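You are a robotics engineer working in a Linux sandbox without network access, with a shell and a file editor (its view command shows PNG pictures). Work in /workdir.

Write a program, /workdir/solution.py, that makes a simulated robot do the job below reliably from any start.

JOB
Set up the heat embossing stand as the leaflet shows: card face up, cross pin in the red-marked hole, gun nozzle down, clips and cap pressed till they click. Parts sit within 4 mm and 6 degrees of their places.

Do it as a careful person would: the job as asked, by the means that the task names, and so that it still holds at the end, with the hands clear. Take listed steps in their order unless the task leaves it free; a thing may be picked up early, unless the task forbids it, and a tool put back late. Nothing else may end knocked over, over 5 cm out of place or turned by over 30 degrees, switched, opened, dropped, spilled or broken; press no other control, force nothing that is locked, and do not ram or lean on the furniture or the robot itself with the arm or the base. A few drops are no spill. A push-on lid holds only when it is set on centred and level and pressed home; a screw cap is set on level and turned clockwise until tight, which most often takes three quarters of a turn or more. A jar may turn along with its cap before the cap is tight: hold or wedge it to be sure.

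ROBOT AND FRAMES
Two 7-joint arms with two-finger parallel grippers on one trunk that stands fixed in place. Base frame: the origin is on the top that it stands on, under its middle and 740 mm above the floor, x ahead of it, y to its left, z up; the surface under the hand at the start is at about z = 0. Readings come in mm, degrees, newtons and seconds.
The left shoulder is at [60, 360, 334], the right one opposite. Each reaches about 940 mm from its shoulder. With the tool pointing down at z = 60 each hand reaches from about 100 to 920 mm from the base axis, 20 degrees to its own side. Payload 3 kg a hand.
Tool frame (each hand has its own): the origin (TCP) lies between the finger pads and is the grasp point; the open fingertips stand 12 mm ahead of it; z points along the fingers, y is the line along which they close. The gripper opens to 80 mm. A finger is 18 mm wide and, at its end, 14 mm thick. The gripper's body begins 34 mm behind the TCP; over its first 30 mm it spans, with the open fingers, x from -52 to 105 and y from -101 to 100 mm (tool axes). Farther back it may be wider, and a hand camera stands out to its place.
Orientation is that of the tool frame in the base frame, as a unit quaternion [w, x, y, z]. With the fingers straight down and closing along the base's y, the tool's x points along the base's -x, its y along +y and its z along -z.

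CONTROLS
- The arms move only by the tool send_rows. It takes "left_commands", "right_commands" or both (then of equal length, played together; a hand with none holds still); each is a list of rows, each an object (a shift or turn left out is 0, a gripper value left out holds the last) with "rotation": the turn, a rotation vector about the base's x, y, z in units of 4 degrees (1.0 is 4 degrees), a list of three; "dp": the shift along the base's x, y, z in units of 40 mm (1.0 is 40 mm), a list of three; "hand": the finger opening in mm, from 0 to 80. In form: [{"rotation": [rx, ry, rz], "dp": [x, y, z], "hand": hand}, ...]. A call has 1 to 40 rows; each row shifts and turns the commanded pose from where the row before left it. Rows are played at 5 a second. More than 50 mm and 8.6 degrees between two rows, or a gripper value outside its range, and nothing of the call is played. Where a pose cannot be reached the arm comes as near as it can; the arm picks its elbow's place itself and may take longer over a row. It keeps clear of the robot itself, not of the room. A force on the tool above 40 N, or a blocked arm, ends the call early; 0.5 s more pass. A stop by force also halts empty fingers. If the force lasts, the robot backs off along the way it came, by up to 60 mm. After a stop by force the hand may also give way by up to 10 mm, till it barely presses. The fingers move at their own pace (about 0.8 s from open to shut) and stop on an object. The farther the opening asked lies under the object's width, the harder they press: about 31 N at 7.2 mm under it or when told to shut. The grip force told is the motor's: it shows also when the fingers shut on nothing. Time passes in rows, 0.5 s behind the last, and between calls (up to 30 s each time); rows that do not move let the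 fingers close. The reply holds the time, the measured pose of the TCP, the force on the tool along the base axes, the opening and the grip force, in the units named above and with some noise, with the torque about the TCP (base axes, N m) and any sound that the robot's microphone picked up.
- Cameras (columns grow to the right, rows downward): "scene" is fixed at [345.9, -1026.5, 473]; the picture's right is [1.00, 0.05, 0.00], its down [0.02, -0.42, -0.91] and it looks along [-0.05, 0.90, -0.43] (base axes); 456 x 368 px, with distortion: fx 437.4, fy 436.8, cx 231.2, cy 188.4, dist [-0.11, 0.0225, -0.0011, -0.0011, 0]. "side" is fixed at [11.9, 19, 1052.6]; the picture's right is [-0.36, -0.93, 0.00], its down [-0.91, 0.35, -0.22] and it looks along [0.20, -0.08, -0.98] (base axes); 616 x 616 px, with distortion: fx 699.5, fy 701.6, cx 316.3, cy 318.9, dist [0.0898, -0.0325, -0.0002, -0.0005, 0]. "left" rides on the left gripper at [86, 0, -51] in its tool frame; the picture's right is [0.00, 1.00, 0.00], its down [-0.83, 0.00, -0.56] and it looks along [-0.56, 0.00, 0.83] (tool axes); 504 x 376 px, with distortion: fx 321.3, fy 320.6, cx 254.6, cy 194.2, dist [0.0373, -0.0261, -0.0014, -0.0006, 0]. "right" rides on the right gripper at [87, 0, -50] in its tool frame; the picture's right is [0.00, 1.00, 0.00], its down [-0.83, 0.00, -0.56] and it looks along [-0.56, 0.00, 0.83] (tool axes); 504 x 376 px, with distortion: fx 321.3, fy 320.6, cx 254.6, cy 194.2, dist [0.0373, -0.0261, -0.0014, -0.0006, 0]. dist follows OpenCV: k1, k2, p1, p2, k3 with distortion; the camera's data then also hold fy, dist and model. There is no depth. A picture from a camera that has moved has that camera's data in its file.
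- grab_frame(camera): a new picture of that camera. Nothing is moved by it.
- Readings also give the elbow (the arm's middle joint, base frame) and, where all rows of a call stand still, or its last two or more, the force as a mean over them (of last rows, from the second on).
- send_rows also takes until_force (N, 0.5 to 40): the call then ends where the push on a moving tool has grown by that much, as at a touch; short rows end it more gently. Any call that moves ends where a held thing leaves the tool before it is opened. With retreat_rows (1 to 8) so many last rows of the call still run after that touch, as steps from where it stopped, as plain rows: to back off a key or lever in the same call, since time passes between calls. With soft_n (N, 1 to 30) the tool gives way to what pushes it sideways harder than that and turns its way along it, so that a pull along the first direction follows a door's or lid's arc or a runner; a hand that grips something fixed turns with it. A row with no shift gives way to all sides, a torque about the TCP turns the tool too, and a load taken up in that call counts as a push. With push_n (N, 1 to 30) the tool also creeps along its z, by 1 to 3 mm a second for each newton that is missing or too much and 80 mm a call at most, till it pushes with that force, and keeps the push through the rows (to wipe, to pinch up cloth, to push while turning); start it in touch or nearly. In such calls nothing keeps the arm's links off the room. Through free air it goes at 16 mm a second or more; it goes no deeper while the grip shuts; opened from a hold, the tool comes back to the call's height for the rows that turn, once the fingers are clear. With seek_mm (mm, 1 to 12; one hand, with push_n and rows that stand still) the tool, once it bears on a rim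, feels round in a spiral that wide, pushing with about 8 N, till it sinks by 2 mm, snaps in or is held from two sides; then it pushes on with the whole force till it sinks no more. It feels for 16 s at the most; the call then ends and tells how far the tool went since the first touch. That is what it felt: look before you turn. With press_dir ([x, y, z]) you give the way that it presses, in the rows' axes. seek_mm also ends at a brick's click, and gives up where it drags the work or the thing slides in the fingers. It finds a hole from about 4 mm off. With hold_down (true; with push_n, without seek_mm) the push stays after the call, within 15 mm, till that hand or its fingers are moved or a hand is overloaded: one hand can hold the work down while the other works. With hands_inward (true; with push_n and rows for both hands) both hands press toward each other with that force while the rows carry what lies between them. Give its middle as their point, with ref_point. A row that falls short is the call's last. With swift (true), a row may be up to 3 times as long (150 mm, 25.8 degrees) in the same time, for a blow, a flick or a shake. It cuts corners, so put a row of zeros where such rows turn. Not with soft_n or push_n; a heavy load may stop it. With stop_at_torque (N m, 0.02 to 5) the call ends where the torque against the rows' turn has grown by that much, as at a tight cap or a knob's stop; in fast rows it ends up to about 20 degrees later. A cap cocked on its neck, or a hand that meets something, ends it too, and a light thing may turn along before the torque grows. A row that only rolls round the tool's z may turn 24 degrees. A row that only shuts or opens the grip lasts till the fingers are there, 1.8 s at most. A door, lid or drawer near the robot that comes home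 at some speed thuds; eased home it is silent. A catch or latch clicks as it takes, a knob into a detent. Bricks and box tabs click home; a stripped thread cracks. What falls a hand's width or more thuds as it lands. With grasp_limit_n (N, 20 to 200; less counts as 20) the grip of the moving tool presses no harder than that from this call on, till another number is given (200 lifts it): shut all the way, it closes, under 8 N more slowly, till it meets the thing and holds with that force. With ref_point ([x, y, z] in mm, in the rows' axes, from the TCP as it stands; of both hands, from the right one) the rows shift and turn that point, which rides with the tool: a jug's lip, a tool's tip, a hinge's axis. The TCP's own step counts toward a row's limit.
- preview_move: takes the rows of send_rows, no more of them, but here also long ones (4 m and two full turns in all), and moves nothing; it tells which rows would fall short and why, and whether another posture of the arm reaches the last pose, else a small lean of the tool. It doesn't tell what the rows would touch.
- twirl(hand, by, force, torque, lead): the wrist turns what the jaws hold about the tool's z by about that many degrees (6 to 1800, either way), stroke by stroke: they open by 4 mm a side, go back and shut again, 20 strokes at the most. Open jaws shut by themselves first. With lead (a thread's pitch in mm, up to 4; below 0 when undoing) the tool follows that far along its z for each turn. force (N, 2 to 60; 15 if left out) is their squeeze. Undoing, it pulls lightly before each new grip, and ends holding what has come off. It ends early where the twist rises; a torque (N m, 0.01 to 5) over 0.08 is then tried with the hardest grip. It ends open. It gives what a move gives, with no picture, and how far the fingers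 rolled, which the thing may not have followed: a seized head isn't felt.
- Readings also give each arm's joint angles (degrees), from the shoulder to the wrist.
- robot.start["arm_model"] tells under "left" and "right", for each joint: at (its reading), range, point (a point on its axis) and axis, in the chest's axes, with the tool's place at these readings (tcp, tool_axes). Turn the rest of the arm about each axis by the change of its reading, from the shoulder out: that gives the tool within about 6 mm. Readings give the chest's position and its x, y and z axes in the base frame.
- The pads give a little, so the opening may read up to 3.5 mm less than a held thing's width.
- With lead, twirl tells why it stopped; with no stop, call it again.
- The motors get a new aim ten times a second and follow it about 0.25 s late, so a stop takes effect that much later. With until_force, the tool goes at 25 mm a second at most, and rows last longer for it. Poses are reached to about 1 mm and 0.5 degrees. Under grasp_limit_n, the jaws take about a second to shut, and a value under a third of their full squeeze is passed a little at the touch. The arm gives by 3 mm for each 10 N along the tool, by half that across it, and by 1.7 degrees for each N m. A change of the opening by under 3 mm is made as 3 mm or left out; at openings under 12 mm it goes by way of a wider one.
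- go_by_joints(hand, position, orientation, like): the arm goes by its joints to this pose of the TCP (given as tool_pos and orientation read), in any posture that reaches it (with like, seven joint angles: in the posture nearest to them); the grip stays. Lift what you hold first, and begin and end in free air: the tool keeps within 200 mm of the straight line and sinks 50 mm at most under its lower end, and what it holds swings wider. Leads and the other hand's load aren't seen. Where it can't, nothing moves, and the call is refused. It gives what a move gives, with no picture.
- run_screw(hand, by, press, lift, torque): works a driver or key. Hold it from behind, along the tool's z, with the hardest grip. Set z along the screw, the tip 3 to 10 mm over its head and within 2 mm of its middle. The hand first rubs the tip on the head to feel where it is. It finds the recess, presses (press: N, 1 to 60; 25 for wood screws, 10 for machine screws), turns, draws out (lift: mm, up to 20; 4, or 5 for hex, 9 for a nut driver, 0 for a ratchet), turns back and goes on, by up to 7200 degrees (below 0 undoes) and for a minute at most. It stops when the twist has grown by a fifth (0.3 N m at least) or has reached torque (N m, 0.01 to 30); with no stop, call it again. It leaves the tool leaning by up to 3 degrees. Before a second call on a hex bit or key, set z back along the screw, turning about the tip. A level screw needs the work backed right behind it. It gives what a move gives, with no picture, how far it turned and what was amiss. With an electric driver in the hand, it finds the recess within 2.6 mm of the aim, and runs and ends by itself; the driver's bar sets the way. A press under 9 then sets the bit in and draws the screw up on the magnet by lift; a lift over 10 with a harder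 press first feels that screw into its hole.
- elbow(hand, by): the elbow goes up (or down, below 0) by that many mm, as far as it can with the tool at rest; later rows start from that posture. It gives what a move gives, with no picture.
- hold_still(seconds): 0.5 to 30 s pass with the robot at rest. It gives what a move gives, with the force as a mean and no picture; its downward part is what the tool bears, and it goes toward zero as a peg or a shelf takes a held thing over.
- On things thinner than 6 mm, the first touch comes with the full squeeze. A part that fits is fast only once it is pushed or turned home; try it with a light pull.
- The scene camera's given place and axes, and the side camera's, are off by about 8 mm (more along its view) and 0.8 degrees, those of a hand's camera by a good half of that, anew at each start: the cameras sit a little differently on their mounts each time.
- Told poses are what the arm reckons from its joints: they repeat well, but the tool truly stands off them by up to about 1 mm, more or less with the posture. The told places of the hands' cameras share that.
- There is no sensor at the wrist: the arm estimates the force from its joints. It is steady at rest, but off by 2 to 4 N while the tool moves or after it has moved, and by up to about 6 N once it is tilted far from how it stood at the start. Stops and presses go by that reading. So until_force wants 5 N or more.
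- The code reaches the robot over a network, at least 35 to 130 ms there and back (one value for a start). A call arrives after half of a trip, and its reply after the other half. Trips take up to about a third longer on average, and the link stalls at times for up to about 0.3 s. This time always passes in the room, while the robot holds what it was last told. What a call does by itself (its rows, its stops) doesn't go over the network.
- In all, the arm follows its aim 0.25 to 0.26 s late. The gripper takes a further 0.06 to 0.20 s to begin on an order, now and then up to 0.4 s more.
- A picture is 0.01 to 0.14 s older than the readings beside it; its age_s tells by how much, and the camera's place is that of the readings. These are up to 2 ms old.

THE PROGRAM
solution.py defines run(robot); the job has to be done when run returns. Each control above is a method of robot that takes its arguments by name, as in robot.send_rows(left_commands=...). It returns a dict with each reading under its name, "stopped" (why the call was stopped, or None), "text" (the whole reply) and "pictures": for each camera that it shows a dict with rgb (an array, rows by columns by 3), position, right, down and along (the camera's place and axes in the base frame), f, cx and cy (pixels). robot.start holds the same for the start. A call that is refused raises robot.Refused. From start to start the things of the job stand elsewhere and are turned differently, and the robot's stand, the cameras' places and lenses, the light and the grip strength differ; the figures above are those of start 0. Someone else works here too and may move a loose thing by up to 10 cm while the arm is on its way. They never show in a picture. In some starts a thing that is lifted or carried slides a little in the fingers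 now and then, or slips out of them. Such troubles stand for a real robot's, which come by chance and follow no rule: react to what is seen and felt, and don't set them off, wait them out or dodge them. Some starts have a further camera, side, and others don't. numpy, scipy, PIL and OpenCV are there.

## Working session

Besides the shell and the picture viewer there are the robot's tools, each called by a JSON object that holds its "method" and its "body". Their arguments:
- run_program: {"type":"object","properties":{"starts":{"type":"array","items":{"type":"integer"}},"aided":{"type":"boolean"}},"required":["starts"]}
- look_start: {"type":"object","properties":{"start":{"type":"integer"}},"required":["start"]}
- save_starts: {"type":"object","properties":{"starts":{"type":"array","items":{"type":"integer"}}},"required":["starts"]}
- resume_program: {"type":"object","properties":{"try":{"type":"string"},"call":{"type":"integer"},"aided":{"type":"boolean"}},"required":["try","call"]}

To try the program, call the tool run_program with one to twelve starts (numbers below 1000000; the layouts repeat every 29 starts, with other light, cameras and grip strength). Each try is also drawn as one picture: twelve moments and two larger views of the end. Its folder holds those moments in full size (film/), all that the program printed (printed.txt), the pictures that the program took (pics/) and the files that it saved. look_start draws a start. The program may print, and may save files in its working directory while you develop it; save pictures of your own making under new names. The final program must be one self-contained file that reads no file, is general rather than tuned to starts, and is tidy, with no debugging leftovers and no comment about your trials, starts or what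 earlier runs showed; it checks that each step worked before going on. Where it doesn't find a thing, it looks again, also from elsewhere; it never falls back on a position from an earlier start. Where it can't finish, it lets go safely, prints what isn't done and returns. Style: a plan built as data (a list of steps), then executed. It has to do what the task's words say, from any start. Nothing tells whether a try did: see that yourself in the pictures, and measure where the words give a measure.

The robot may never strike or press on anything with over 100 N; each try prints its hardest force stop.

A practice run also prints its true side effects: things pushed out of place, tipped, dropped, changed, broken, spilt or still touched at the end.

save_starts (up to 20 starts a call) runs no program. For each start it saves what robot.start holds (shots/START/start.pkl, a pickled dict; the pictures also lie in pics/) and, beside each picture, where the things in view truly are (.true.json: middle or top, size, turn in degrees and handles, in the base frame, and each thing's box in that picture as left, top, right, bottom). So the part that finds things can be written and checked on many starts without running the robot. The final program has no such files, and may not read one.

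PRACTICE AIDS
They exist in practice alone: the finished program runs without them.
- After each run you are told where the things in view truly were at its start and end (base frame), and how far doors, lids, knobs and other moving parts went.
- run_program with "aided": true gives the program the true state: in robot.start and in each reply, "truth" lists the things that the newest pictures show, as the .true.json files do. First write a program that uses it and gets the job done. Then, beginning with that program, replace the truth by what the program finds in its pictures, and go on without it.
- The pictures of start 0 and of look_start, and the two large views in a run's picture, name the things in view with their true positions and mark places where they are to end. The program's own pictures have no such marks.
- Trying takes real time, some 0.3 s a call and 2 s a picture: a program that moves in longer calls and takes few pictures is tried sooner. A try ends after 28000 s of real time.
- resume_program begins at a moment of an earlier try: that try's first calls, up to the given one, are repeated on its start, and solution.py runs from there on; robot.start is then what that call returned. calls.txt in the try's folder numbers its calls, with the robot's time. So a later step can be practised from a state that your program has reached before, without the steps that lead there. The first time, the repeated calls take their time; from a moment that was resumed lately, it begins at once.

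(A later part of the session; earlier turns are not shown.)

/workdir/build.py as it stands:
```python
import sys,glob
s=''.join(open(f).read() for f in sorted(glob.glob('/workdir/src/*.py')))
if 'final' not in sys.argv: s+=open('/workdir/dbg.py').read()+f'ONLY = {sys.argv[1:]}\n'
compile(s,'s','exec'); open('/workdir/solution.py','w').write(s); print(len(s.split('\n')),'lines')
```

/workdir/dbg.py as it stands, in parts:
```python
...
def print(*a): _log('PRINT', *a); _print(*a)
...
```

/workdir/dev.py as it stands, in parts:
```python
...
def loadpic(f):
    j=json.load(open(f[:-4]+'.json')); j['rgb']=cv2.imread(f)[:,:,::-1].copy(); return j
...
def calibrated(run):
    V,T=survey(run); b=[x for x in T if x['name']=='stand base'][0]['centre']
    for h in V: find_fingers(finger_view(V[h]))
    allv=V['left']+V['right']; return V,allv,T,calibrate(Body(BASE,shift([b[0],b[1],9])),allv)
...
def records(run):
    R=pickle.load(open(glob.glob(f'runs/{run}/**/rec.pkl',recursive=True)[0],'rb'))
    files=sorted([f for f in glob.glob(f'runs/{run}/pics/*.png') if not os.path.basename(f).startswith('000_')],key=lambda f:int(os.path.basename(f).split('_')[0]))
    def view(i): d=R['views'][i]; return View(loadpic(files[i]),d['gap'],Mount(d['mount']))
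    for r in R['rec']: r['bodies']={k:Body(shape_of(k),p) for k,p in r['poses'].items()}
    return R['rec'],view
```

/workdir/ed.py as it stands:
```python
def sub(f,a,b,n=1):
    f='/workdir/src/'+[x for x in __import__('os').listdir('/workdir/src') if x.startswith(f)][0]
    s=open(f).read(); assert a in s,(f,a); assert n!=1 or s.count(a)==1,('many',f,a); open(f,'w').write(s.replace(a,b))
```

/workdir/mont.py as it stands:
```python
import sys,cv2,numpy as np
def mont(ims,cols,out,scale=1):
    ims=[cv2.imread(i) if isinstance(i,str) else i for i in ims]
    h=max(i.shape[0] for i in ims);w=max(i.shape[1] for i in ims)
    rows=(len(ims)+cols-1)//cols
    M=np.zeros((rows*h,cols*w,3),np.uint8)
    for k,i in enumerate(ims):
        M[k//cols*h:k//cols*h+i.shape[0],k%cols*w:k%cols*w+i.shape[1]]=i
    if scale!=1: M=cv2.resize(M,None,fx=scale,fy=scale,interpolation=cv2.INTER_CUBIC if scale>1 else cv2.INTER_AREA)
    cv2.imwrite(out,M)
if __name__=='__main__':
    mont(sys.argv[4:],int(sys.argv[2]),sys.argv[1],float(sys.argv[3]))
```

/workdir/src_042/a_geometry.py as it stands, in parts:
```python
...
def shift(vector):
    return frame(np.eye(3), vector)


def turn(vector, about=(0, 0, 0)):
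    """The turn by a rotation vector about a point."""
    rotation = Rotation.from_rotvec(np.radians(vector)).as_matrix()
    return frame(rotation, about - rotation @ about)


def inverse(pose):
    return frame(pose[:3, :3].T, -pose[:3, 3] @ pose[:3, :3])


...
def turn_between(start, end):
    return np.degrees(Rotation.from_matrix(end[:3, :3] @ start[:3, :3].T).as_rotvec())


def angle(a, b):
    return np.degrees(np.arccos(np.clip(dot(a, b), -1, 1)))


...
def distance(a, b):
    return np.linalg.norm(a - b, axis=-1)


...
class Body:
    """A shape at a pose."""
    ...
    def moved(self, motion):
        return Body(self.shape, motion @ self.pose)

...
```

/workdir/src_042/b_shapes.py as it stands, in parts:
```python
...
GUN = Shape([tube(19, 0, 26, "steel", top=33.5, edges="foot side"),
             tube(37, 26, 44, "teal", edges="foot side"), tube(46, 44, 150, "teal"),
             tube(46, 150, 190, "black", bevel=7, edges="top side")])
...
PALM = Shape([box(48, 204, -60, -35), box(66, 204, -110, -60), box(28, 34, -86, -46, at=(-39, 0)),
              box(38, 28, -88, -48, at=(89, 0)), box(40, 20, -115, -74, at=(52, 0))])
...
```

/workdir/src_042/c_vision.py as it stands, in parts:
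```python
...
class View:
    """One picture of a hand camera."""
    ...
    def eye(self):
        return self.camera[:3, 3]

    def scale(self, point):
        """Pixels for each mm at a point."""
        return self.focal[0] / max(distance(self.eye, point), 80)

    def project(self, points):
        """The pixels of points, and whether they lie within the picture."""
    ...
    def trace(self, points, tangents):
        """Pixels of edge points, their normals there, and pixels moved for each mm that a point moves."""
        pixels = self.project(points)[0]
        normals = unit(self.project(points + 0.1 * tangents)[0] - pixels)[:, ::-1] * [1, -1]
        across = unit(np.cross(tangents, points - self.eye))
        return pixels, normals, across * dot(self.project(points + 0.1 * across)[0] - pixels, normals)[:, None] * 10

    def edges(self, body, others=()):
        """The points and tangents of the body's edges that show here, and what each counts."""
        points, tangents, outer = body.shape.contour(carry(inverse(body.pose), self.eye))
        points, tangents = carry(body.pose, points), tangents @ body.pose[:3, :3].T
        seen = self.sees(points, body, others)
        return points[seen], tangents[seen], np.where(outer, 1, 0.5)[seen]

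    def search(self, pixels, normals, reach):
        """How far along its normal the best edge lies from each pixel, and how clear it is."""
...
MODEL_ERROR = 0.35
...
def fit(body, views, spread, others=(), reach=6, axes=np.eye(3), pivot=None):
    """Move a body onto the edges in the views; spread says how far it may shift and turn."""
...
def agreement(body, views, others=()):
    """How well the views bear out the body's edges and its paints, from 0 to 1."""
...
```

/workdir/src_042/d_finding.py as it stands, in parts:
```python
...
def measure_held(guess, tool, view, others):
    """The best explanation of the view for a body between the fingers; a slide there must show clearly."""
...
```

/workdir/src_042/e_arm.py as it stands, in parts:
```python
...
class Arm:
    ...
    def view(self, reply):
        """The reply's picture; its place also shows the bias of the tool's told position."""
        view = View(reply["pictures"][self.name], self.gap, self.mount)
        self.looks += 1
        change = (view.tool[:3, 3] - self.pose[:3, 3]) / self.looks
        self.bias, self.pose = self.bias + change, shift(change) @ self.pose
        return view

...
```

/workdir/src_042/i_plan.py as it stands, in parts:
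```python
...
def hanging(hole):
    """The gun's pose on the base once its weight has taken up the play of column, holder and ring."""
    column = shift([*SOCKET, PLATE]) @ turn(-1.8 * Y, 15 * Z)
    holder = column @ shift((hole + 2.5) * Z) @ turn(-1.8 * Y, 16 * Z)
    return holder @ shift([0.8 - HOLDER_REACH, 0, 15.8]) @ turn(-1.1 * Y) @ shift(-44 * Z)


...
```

View /workdir/v/s.png

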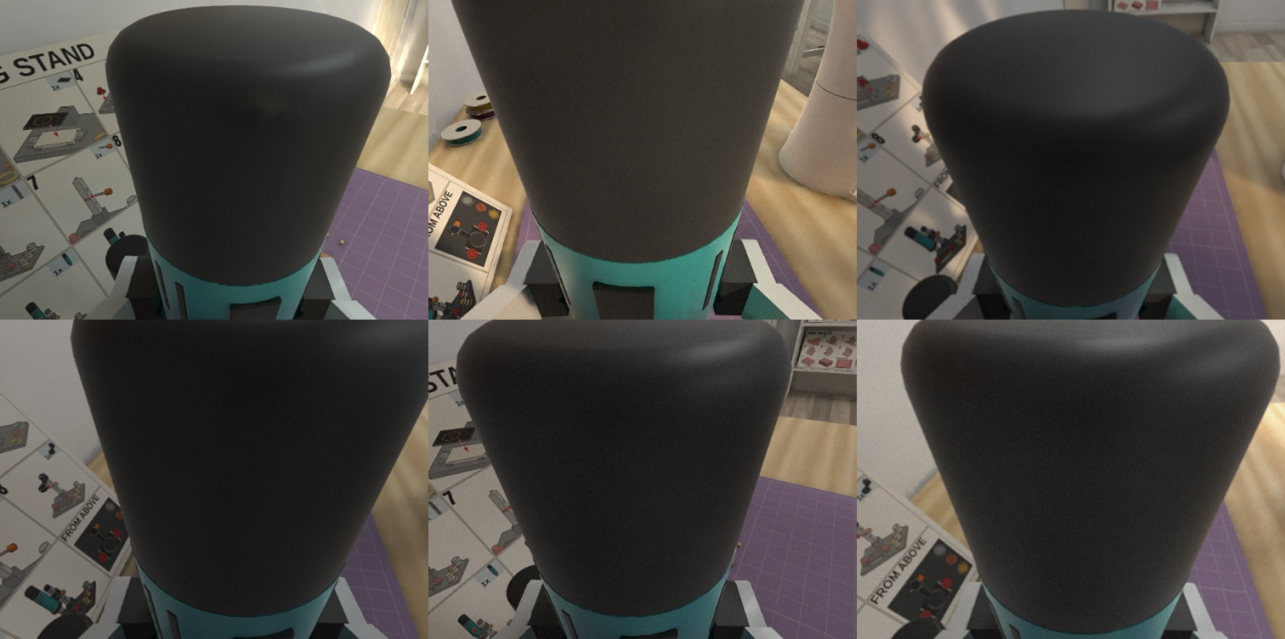

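```bash
cd /workdir; cp solution.py final_043.py; cat > solution.py <<'E'
import numpy as np
def show(tag, rep):
    print(tag, {k: rep[k] for k in rep if k.startswith('right_') and 'joint' not in k and 'elbow' not in k or k in ('heard','stopped')})
def truth(robot, cam='scene'):
    rep = robot.grab_frame(camera=cam)
    for t in rep.get('truth', []):
        if any(k in t['name'] for k in ('gun', 'holder', 'column', 'base')): print('   ', {k: t[k] for k in t if k != 'box'})
def run(robot):
    show('start', robot.start)
    print(robot.start.get('text', '')[:1500])
    truth(robot)
    gap = robot.start['right_finger_gap']
    show('open', robot.send_rows(right_commands=[{'hand': gap + 9}, {}, {}]))
    truth(robot)
    show('wait', robot.hold_still(seconds=1))
    truth(robot)
E
```

```text
(no output)
```

{"method": "resume_program", "body": {"try": "043_start105", "call": 402, "aided": true}}

```text
start 105: the program ran to its end; ended at 519 s after 5 calls; force stops 0; side effects: stand gun is still touched; picture: runs/044_start105/film.png
truly, at the start (base frame, mm): gold powder pot middle [282.0, -141.0, 28.0], turned 27.0 degrees; copper powder pot middle [197.0, -168.0, 19.0], turned 154.0 degrees; silver powder pot middle [272.0, -205.0, 28.0], turned 13.0 degrees; white tile middle [504.0, 280.0, 13.0], turned -22.0 degrees; powdered card middle [380.0, 205.0, 20.0], turned -90.0 degrees; square column middle [490.0, 85.0, 88.0], turned -90.0 degrees; cross pin middle [406.0, -288.0, 18.0], turned 152.0 degrees; holder arm middle [372.0, 95.0, 25.0], turned -90.0 degrees; cordless heat gun middle [496.0, -360.0, 32.0], turned -180.0 degrees; red clip middle [171.0, 237.0, 9.0], turned 16.0 degrees; red clip middle [285.0, 191.0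, 18.0], turned 47.0 degrees; column cap middle [213.0, 43.0, 14.0], turned -144.0 degrees; stand base middle [430.0, -100.0, 31.0], turned -90.0 degrees; heat stand leaflet middle [669.0, -21.0, 133.0], turned -91.0 degrees; purple project board middle [385.0, -100.0, 16.0], turned -90.0 degrees; napkin middle [431.0, 461.0, 27.0], its own corners [[329.0, 567.0, 45.0], [367.0, 430.0, 0.0], [522.0, 366.0, 8.0], [581.0, 447.0, 15.0]], 23% lying open
truly, at the end (base frame, mm): gold powder pot middle [381.0, -187.0, 42.0], turned 29.0 degrees; copper powder pot middle [430.0, -185.0, 42.0], turned 144.0 degrees; silver powder pot middle [480.0, -185.0, 42.0], turned -6.0 degrees; white tile middle [401.0, -65.0, 27.0], turned -89.0 degrees; powdered card middle [401.0, -65.0, 33.0], turned -90.0 degrees; square column middle [475.0, -64.0, 102.0], turned -89.0 degrees; cross pin middle [475.0, -68.0, 110.0], turned 179.0 degrees; holder arm middle [431.0, -65.0, 126.0], turned -89.0 degrees; cordless heat gun middle [146.0, -197.0, 23.0], turned 5.0 degrees; red clip middle [401.0, -118.0, 44.0], turned 18.0 degrees; red clip middle [400.0, -12.0, 44.0], turned 27.0 degrees; column cap middle [473.0, -64.0, 181.0], turned 91.0 degrees; stand base middle [429.0, -100.0, 31.0], turned -89.0 degrees; purple project board middle [385.0, -100.0, 16.0], turned -90.0 degrees; heat stand leaflet middle [669.0, -21.0, 133.0], turned -91.0 degrees
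0, 146.0]}
    {'name': 'cordless heat gun', 'centre': [391.0, -43.0, 178.0], 'size': [46.0, 46.0, 190.0], 'yaw': -69.0, 'tilt': 21, 'foot_top_z': [79.0, 278.0]}
    {'name': 'column cap', 'centre': [472.0, -66.0, 181.0], 'size': [28.0, 28.0, 16.0], 'yaw': 92.0, 'tilt': 2, 'foot_top_z': [173.0, 190.0]}
    {'name': 'stand base', 'centre': [429.0, -100.0, 31.0], 'size': [230.0, 150.0, 44.0], 'yaw': -89.0, 'tilt': 0, 'foot_top_z': [9.0, 53.0]}
open {'stopped': None, 'right_tool_pos': [390.3, -42.7, 190.3], 'right_orientation': [0.312, 0.639, -0.558, 0.427], 'right_contact_force': [-0.3, -1.2, 7.0], 'right_mean force': [-0.22, -0.64, 6.85], 'right_wrist_torque': [0.43, -0.22, 0.26], 'right_finger_gap': 54.9, 'right_finger_force': 0.0}
    {'name': 'square column', 'centre': [475.0, -65.0, 102.0], 'size': [20.0, 20.0, 158.0], 'yaw': -89.0, 'tilt': 2, 'foot_top_z': [23.0, 182.0]}
    {'name': 'holder arm', 'centre': [431.0, -65.0, 126.0], 'size': [54.0, 118.0, 32.0], 'yaw': -90.0, 'tilt': 4, 'foot_top_z': [106.0, 146.0]}
    {'name': 'cordless heat gun', 'centre': [389.0, -47.0, 179.0], 'size': [46.0, 46.0, 190.0], 'yaw': -73.0, 'tilt': 27, 'foot_top_z': [80.0, 277.0]}
    {'name': 'column cap', 'centre': [472.0, -65.0, 181.0], 'size': [28.0, 28.0, 16.0], 'yaw': 91.0, 'tilt': 2, 'foot_top_z': [173.0, 190.0]}
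    {'name': 'stand base', 'centre': [429.0, -100.0, 31.0], 'size': [230.0, 150.0, 44.0], 'yaw': -89.0, 'tilt': 0, 'foot_top_z': [9.0, 53.0]}
wait {'stopped': None, 'right_tool_pos': [390.3, -42.6, 190.3], 'right_orientation': [0.311, 0.64, -0.558, 0.427], 'right_contact_force': [0.0, -0.7, 6.9], 'right_mean force': [-0.11, -0.79, 6.92], 'right_wrist_torque': [0.39, -0.22, 0.24], 'right_finger_gap': 54.6, 'right_finger_force': 0.1, 'heard': 'thud'}
    {'name': 'square column', 'centre': [475.0, -64.0, 102.0], 'size': [20.0, 20.0, 158.0], 'yaw': -89.0, 'tilt': 2, 'foot_top_z': [23.0, 181.0]}
    {'name': 'holder arm', 'centre': [431.0, -65.0, 126.0], 'size': [54.0, 118.0, 32.0], 'yaw': -89.0, 'tilt': 3, 'foot_top_z': [107.0, 146.0]}
    {'name': 'cordless heat gun', 'centre': [146.0, -197.0, 23.0], 'size': [46.0, 46.0, 190.0], 'yaw': 5.0, 'tilt': 90, 'foot_top_z': [-8.0, 55.0]}
    {'name': 'column cap', 'centre': [473.0, -64.0, 181.0], 'size': [28.0, 28.0, 16.0], 'yaw': 91.0, 'tilt': 2, 'foot_top_z': [173.0, 190.0]}
    {'name': 'stand base', 'centre': [429.0, -100.0, 31.0], 'size': [230.0, 150.0, 44.0], 'yaw': -89.0, 'tilt': 0, 'foot_top_z': [9.0, 53.0]}
```

```bash
cd /workdir; head -c 900 runs/044_start105/printed.txt; cat > solution.py <<'E'
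def run(robot):
    rep = robot.start
    print({k: rep[k] for k in ('right_tool_pos', 'right_orientation', 'right_finger_gap')})
    rep = robot.grab_frame(camera='scene')
    for t in rep.get('truth', []):
        if any(k in t['name'] for k in ('gun',)): print('   ', {k: t[k] for k in t if k != 'box'})
E
```

```text
start {'stopped': None, 'right_tool_pos': [390.4, -43.0, 189.3], 'right_orientation': [0.312, 0.64, -0.557, 0.428], 'right_contact_force': [-2.0, 2.0, 13.4], 'right_wrist_torque': [0.65, -0.21, 0.28], 'right_finger_gap': 45.6, 'right_finger_force': 45.7}
t: 514.3
left_tool_pos: [557.8, 360.3, 469.6]
left_orientation: [0.001, -0.001, 1.0, 0.0]
left_contact_force: [1.3, 0.9, 1.2]
left_wrist_torque: [-0.01, 0.2, -0.05]
left_finger_gap: 25.2
left_finger_force: 0.0
left_joint angles: [3.9, -11.6, -3.5, 111.4, -0.7, 80.2, 0.7]
left_elbow: [77.1, 363.9, 659.8]
right_tool_pos: [390.4, -43.0, 189.3]
right_orientation: [0.312, 0.64, -0.557, 0.428]
right_contact_force: [-2.0, 2.0, 13.4]
right_wrist_torque: [0.65, -0.21, 0.28]
right_finger_gap: 45.6
right_finger_force: 45.7
right_joint angles: [34.3, 28.5, 28.8, 112.4, -45.5, 103.3, -14.9]
right_elbow: [214.0, -206.0, 577.0]
right joints allow a tur
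```

{"method": "resume_program", "body": {"try": "043_start105", "call": 396, "aided": true}}

```text
start 105: the program ran to its end; ended at 500 s after 1 calls; force stops 0; side effects: stand gun is still touched; picture: runs/045_start105/film.png
truly, at the start (base frame, mm): gold powder pot middle [282.0, -141.0, 28.0], turned 27.0 degrees; copper powder pot middle [197.0, -168.0, 19.0], turned 154.0 degrees; silver powder pot middle [272.0, -205.0, 28.0], turned 13.0 degrees; white tile middle [504.0, 280.0, 13.0], turned -22.0 degrees; powdered card middle [380.0, 205.0, 20.0], turned -90.0 degrees; square column middle [490.0, 85.0, 88.0], turned -90.0 degrees; cross pin middle [406.0, -288.0, 18.0], turned 152.0 degrees; holder arm middle [372.0, 95.0, 25.0], turned -90.0 degrees; cordless heat gun middle [496.0, -360.0, 32.0], turned -180.0 degrees; red clip middle [171.0, 237.0, 9.0], turned 16.0 degrees; red clip middle [285.0, 191.0, 18.0], turned 47.0 degrees; column cap middle [213.0, 43.0, 14.0], turned -144.0 degrees; stand base middle [430.0, -100.0, 31.0], turned -90.0 degrees; heat stand leaflet middle [669.0, -21.0, 133.0], turned -91.0 degrees; purple project board middle [385.0, -100.0, 16.0], turned -90.0 degrees; napkin middle [431.0, 461.0, 27.0], its own corners [[329.0, 567.0, 45.0], [367.0, 430.0, 0.0], [522.0, 366.0, 8.0], [581.0, 447.0, 15.0]], 23% lying open
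truly, at the end (base frame, mm): gold powder pot middle [381.0, -186.0, 42.0], turned 26.0 degrees; copper powder pot middle [430.0, -185.0, 42.0], turned 144.0 degrees; silver powder pot middle [480.0, -185.0, 42.0], turned -6.0 degrees; white tile middle [401.0, -65.0, 27.0], turned -89.0 degrees; powdered card middle [401.0, -65.0, 33.0], turned -90.0 degrees; square column middle [476.0, -64.0, 102.0], turned -89.0 degrees; cross pin middle [476.0, -68.0, 110.0], turned -180.0 degrees; holder arm middle [432.0, -64.0, 127.0], turned -89.0 degrees; cordless heat gun middle [390.0, -66.0, 226.0], turned -71.0 degrees; red clip middle [401.0, -118.0, 44.0], turned 18.0 degrees; red clip middle [400.0, -12.0, 44.0], turned 27.0 degrees; column cap middle [474.0, -64.0, 181.0], turned 91.0 degrees; stand base middle [429.0, -100.0, 31.0], turned -89.0 degrees; purple project board middle [385.0, -100.0, 16.0], turned -90.0 degrees; heat stand leaflet middle [669.0, -21.0, 133.0], turned -91.0 degrees
{'right_tool_pos': [389.3, -61.9, 236.8], 'right_orientation': [0.414, 0.546, -0.492, 0.537], 'right_finger_gap': 45.6}
    {'name': 'cordless heat gun', 'centre': [390.0, -66.0, 226.0], 'size': [46.0, 46.0, 190.0], 'yaw': -71.0, 'tilt': 4, 'foot_top_z': [129.0, 323.0]}
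```

{"method": "save_starts", "body": {"starts": [100,101,102,103,104,105]}}

```text
shots/100: start.pkl, pics/000_scene.true.json, pics/000_right.true.json, pics/000_left.true.json, pics/000_side.true.json
shots/101: start.pkl, pics/000_scene.true.json, pics/000_right.true.json, pics/000_left.true.json, pics/000_side.true.json
shots/102: start.pkl, pics/000_scene.true.json, pics/000_right.true.json, pics/000_left.true.json, pics/000_side.true.json
shots/103: start.pkl, pics/000_scene.true.json, pics/000_right.true.json, pics/000_left.true.json, pics/000_side.true.json
shots/104: start.pkl, pics/000_scene.true.json, pics/000_right.true.json, pics/000_left.true.json, pics/000_side.true.json
shots/105: start.pkl, pics/000_scene.true.json, pics/000_right.true.json, pics/000_left.true.json, pics/000_side.true.json
```

```bash
cd /workdir; cat t16.py; cat > t21.py <<'E'
from dev import *
ims=[]
for run,n in (('043_start105',436),('043_start103',502),('043_start101',501),('043_start100',466),('043_start102',441),('043_start104',621)):
    V,allv,T,base=calibrated(run)
    m=V['right'][0].mount
    v=View(loadpic(f'runs/{run}/pics/{n}_right.png'),45.6,m)
    tool=v.tool
    pose=shift(52*Z)@ (lambda g:g)(base.pose@hanging(87)); pose=base.pose@hanging(87)@shift(52*Z)
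    guess=Body(GUN,pose)
    others=[base]
    def rated(body, spread, reach, doubt):
        body = fit(body, [v], spread, others, reach, tool[:3, :3], tool[:3, 3])
        return body, agreement(body, [v], others) - doubt
    loose = (5, 0.5, 5, 1, 10, 1)
    a=rated(guess,(1, 0.5, 0.7, 0.7, 2, 0.7), 3, 0); b=rated(guess, loose, 8, 0.06)
    r=measure_held(guess,tool,v,others)
    print(run,'stay %.2f loose %.2f'%(a[1],b[1]),'result %.2f'%agreement(r,[v],others),(inverse(tool)@r.pose)[:3,3]-(inverse(tool)@guess.pose)[:3,3],turn_between(guess.pose,r.pose), len(v.edges(guess,others)[0]), len(v.edges(r,others)[0]))
    im=(255*(v.image[:,:,::-1]/255.)**.7).astype(np.uint8).copy()
    for body,c in ((a[0],(0,255,0)),(r,(0,0,255))):
        for q in v.project(v.edges(body,others)[0])[0]: cv2.circle(im,tuple(q.astype(int)),2,c,-1)
    ims.append(im)
mont(ims,3,'v/s.png',.85)
E
python3 t21.py
```

```text
from dev import *
"re-measure loads offline: real records and synthetic slides"
NAMES = {'tile': 'white tile', 'card': 'powdered card', 'column': 'square column', 'pin': 'cross pin', 'holder': 'holder arm', 'cap': 'column cap','gun': 'heat gun', 'first clip': 'red clip', 'second clip': 'red clip'}
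rng=np.random.default_rng(0); import collections; S=collections.defaultdict(list)
def err(name,b,T):
    t=min([t for t in T if NAMES.get(name,name.replace(' pot',' powder pot')) in t['name']],key=lambda t:distance(b.middle,t['centre']))
    return b.middle-t['centre'], angle(b.pose[:3,2],-Z if name=='pin' else Z)-t['tilt']
for run in sys.argv[2:]:
    rec,view=records(run); nb=0
    for r in rec:
        if r['tag']!='load': continue
        v=view(r['view']); B=r['bodies']; b=B[r['name']]; oth=[x for k,x in B.items() if k!=r['name']]
        e,a=err(r['name'],b,r['truth']); good=abs(e).max()<3 and abs(a)<4
        if sys.argv[1]=='bad':
            if good: continue
            nb+=1
            if nb%3!=1: continue
            t=time.time(); n=measure_held(b,v.tool,v,oth); e2,a2=err(r['name'],n,r['truth'])
            print(run,r['n'],r['name'],e.round(1),round(a),'%.2f'%agreement(b,[v],oth),'->',e2.round(1),round(a2),'%.2f'%agreement(n,[v],oth),'%.1fs'%(time.time()-t))
        elif good:
            for k in range(2):
                sl=shift([rng.uniform(-4,4),0,rng.uniform(-8,3)])@turn(rng.uniform(-15,15)*Y) if k else np.eye(4)
                n=measure_held(b.moved(v.tool@sl@inverse(v.tool)),v.tool,v,oth)
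                d=distance(n.middle,b.middle); an=angle(n.pose[:3,2],b.pose[:3,2]); S[r['name'].split()[-1],k].append((d,an))
                if d>1.5 or an>3: print('  off',run,r['n'],r['name'],k,'%.1f %.1f'%(d,an),'%.2f %.2f'%(agreement(b,[v],oth),agreement(n,[v],oth)),*err(r['name'],n,r['truth']))
for k in sorted(S): print(k,len(S[k]),np.percentile(S[k],[50,90],axis=0).T.round(1).tolist())
043_start105 stay 0.45 loose 0.39 result 0.62 [24.03 -0.31 50.87] [-20.9   -4.25  -1.98] 40 60
043_start103 stay 0.56 loose 0.57 result 0.63 [-0.99 -0.01 -1.21] [0.39 0.02 0.01] 41 41
043_start101 stay 0.32 loose 0.31 result 0.32 [-0.5   0.76 -3.61] [1.87 0.08 0.16] 47 47
043_start100 stay 0.26 loose 0.37 result 0.43 [-1.12  0.95  5.29] [-1.55 -0.13  0.02] 54 64
043_start102 stay 0.33 loose 0.42 result 0.48 [-1.86  0.19 -4.01] [0.72 0.47 0.24] 60 61
043_start104 stay 0.33 loose 0.48 result 0.54 [1.54 2.33 3.77] [-2.65  0.33  0.01] 48 48
```

View /workdir/v/s.png

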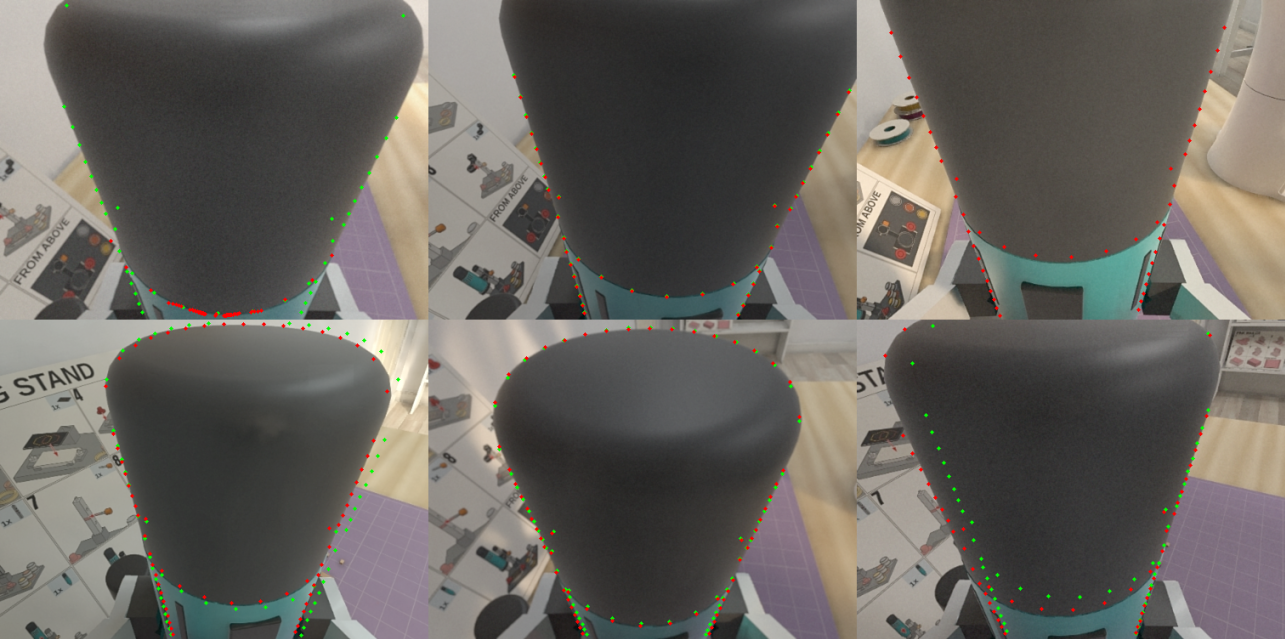

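```bash
cd /workdir; cat ed.py; python3 - <<'E'
from ed import sub
sub('d', '''    def rated(body, spread, reach, doubt):
        body = fit(body, [view], spread, others, reach, tool[:3, :3], tool[:3, 3])
        return body, agreement(body, [view], others) - doubt

    loose = (5, 0.5, 5, 1, 10, 1)
''', '''    def extent(body):
        pixels = view.project(view.edges(body, others)[0])[0]
        return np.linalg.norm(pixels.std(0)) if len(pixels) > 1 else 1

    def rated(body, spread, reach, doubt):
        body = fit(body, [view], spread, others, reach, tool[:3, :3], tool[:3, 3])
        if doubt and Body(PALM, tool).gap(body.points).min() < -2:
            return body, -1
        return body, agreement(body, [view], others) * min(1, 1.25 * extent(body) / usual) - doubt

    usual, loose = extent(guess), (5, 0.5, 5, 1, 10, 1)
''')
E
python3 t21.py; ls runs | sed 's/_start.*//' | uniq -c | tail -14 | tr '\n' ' '; grep -h "load gun" runs/04[12]_*/log.txt | head -30
```

```text
def sub(f,a,b,n=1):
    f='/workdir/src/'+[x for x in __import__('os').listdir('/workdir/src') if x.startswith(f)][0]
    s=open(f).read(); assert a in s,(f,a); assert n!=1 or s.count(a)==1,('many',f,a); open(f,'w').write(s.replace(a,b))
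043_start105 stay 0.45 loose 0.39 result 0.45 [-0.23 -0.61  0.18] [ 0.07 -0.61 -0.06] 40 40
043_start103 stay 0.56 loose 0.57 result 0.63 [-0.99 -0.01 -1.21] [0.39 0.02 0.01] 41 41
043_start101 stay 0.32 loose 0.31 result 0.32 [-0.5   0.76 -3.61] [1.87 0.08 0.16] 47 47
043_start100 stay 0.26 loose 0.37 result 0.43 [-1.12  0.95  5.29] [-1.55 -0.13  0.02] 54 64
043_start102 stay 0.33 loose 0.42 result 0.48 [-1.86  0.19 -4.01] [0.72 0.47 0.24] 60 61
043_start104 stay 0.33 loose 0.48 result 0.54 [1.54 2.33 3.77] [-2.65  0.33  0.01] 48 48
      1 032       1 033       1 034       1 035       1 036      11 037       1 038       5 039       6 040      12 041       6 042       6 043       1 044       1 045 [432 557] load gun e[-0.2 -0.4 -0. ] lean 4.5/4 0.53
[482 606] load gun e[0.1 0.3 -0.5] lean 4.4/4 0.49
[416 526] load gun e[0.4 -0.4 -0.9] lean 4.2/5 0.63
[397 524] load gun e[-0.2 0.5 -1.1] lean 5.0/5 0.30
[464 559] load gun e[0.1 0.4 -1. ] lean 4.8/5 0.49
[572 766] load gun e[0. 0.3 -0.4] lean 4.6/5 0.48
[503 661] load gun e[-1. 0.4 -0.5] lean 4.3/5 0.58
[450 584] load gun e[0.5 -0.6 -0. ] lean 4.8/5 0.78
[422 554] load gun e[0.1 0.2 -0.7] lean 5.1/5 0.56
[474 591] load gun e[0.1 -0.3 6.1] lean 4.8/5 0.51
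[488 615] load gun e[0.1 -0.5 6.1] lean 4.5/5 0.50
[501 642] load gun e[-1.1 -0.2 6.6] lean 5.2/5 0.50
[508 659] load gun e[-0.3 -0.1 6. ] lean 4.7/5 0.50
[519 684] load gun e[-0.8 0.4 5.7] lean 4.5/5 0.52
[528 707] load gun e[-0.6 0.3 6.5] lean 4.7/5 0.53
[537 730] load gun e[-0.8 0.2 5.9] lean 4.7/5 0.52
[547 750] load gun e[-1.1 -0.2 5.8] lean 4.6/5 0.51
[555 768] load gun e[-0.8 0.3 6.5] lean 4.9/5 0.50
[567 794] load gun e[-0.5 0.6 6.4] lean 4.5/5 0.50
[582 823] load gun e[-1. -0.2 6. ] lean 4.9/5 0.48
[591 846] load gun e[-0.2 0.4 6.1] lean 4.5/5 0.48
[602 874] load gun e[-0.3 -0.4 -0.9] lean 90.1/90 0.68
[631 916] load gun e[0.6 0.7 -1.2] lean 5.1/5 0.65
[409 525] load gun e[0.4 0.4 -0.5] lean 5.1/5 0.49
[571 790] load gun e[-0.6 0.3 -1.1] lean 3.9/4 0.64
```

```bash
cd /workdir; cat > t22.py <<'E'
from dev import *
"gun loads: components of the score, synthetic slides"
rng=np.random.default_rng(0); ims=[]
for run in sorted(glob.glob('runs/03[79]_*')+glob.glob('runs/04[012]_*')):
    run=run[5:]
    try: rec,view=records(run)
    except Exception: continue
    R=[r for r in rec if r['tag']=='load' and r['name']=='gun'][:1]
    for r in R:
        v=view(r['view']); B=r['bodies']; b=B['gun']; oth=[x for k,x in B.items() if k!='gun']
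        t=[t for t in r['truth'] if 'gun' in t['name']]
        pts,tan,cnt=v.edges(b,oth); noise=1.2*np.hypot(.95,MODEL_ERROR*v.scale(b.middle))
        off,cl=v.search(*v.trace(pts,tan)[:2],round(noise+1))
        out=f"{run} n{len(pts)} clear {cl@cnt/cnt.sum():.2f} fit {np.exp(-(off/noise)**2)@cnt/cnt.sum():.2f} score {agreement(b,[v],oth):.2f} e{(b.middle-t[0]['centre']).round(1) if t else ''} |"
        for k in range(4):
            ax=b.pose[:3,2]
            sl=shift(ax*rng.uniform(-8,8))@v.tool@turn(rng.uniform(-12,12)*Y)@inverse(v.tool) if k else np.eye(4)
            n=measure_held(b.moved(sl),v.tool,v,oth)
            out+=' %.1f/%.1f'%(distance(n.middle,b.middle),angle(n.pose[:3,2],b.pose[:3,2]))
        print(out,flush=True)
E
python3 t22.py
```

```text
037_start20 n33 clear 0.90 fit 0.93 score 0.59 e[-0.1  0.5 -1.3] | 0.0/0.0 0.3/0.0 0.1/0.1 0.1/0.0
037_start21 n34 clear 0.88 fit 0.78 score 0.46 e[ 0.2  0.7 -0. ] | 0.1/0.1 0.8/0.2 0.9/0.2 0.9/0.2
037_start23 n65 clear 0.94 fit 0.83 score 0.55 e[ 0.3 -1.1 -2.5] | 0.1/0.0 6.1/0.1 6.1/0.0 5.8/0.1
037_start25 n68 clear 0.52 fit 0.66 score 0.22 e[-0.2 -2.6  3.6] | 5.6/6.4 5.0/4.6 5.6/6.4 5.6/6.4
037_start26 n52 clear 0.68 fit 0.71 score 0.45 e[-0.3 -0.2 -1.6] | 1.0/3.2 1.0/3.2 1.0/3.2 1.1/3.3
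037_start27 n48 clear 0.93 fit 0.77 score 0.54 e[ 0.5 -0.6 -0.8] | 0.2/0.1 3.0/0.1 0.2/0.2 0.2/0.2
037_start28 n47 clear 0.78 fit 0.78 score 0.47 e[-0.8 -0.9  6.7] | 0.3/0.7 1.6/0.8 2.7/0.9 1.2/0.9
039_start12 n62 clear 0.94 fit 0.83 score 0.49 e[ 0.6  1.3 -0.3] | 0.0/0.0 0.4/0.4 0.0/0.0 0.1/0.1
039_start18 n40 clear 0.93 fit 0.93 score 0.62 e[ 0.1  0.3 -0.7] | 0.0/0.0 0.0/0.0 0.0/0.0 0.0/0.0
039_start19 n39 clear 0.91 fit 0.89 score 0.57 e[-0.6  0.1 -1.5] | 0.0/0.0 0.1/0.0 0.1/0.1 0.1/0.0
039_start22 n48 clear 0.94 fit 0.87 score 0.62 e[-0.  -0.2 -1.4] | 0.1/0.1 0.2/0.1 0.3/0.1 0.2/0.1
039_start24 n53 clear 0.94 fit 0.79 score 0.46 e[0.4 0.2 0.2] | 0.2/0.1 0.3/0.2 0.3/0.2 0.3/0.2
040_start12 n61 clear 0.94 fit 0.75 score 0.46 e[-0.3  0.3 -0.5] | 0.1/0.1 1.0/0.7 0.3/0.2 1.0/0.7
040_start2 n45 clear 0.89 fit 0.86 score 0.52 e[-0.3  0.7 -0.9] | 0.2/0.1 7.2/0.2 4.1/0.1 0.4/0.1
040_start3 n43 clear 0.94 fit 0.91 score 0.60 e[-0.   0.4 -1. ] | 0.1/0.1 0.3/0.1 0.2/0.1 0.3/0.1
040_start4 n64 clear 0.97 fit 0.87 score 0.60 e[ 0.1  0.1 -0.8] | 0.1/0.1 0.1/0.1 0.2/0.2 0.1/0.1
041_start10 n53 clear 0.88 fit 0.84 score 0.53 e[-0.2 -0.4 -0. ] | 0.3/0.1 4.7/0.1 4.7/0.1 1.2/0.1
041_start11 n33 clear 0.94 fit 0.86 score 0.49 e[ 0.1  0.3 -0.5] | 0.2/0.2 1.2/0.3 3.7/0.1 1.2/0.3
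041_start13 n70 clear 0.97 fit 0.87 score 0.63 e[ 0.4 -0.4 -0.9] | 0.0/0.0 0.0/0.0 0.0/0.0 0.0/0.0
041_start14 n58 clear 0.95 fit 0.86 score 0.30 e[-0.2  0.5 -1.1] | 0.1/0.1 4.3/0.1 0.3/0.2 0.2/0.2
041_start15 n45 clear 0.91 fit 0.82 score 0.49 e[ 0.1  0.4 -1. ] | 0.3/0.0 2.4/0.1 0.5/0.0 0.7/0.0
041_start16 n51 clear 0.96 fit 0.77 score 0.48 e[ 0.   0.3 -0.4] | 0.1/0.1 8.0/0.3 7.4/0.1 0.2/0.1
041_start17 n58 clear 0.98 fit 0.82 score 0.58 e[-1.   0.4 -0.5] | 0.2/0.2 0.4/0.3 0.4/0.3 0.4/0.3
041_start5 n66 clear 0.91 fit 0.89 score 0.78 e[ 0.5 -0.6 -0. ] | 0.0/0.0 0.0/0.0 0.0/0.0 0.0/0.0
041_start7 n45 clear 0.94 fit 0.78 score 0.56 e[ 0.1  0.2 -0.7] | 0.1/0.1 1.6/0.7 1.6/0.7 1.6/0.7
041_start8 n33 clear 0.83 fit 0.90 score 0.51 e[ 0.1 -0.3  6.1] | 0.1/0.1 7.8/0.1 7.6/0.1 7.7/0.1
041_start9 n45 clear 0.95 fit 0.81 score 0.49 e[ 0.4  0.4 -0.5] | 0.0/0.0 0.2/0.1 4.1/1.6 0.1/0.0
042_start7 n46 clear 0.95 fit 0.90 score 0.64 e[-0.6  0.3 -1.1] | 0.1/0.1 0.2/0.2 0.2/0.1 0.2/0.2
```

```bash
cd /workdir; python3 build.py
```

```text
2046 lines
```

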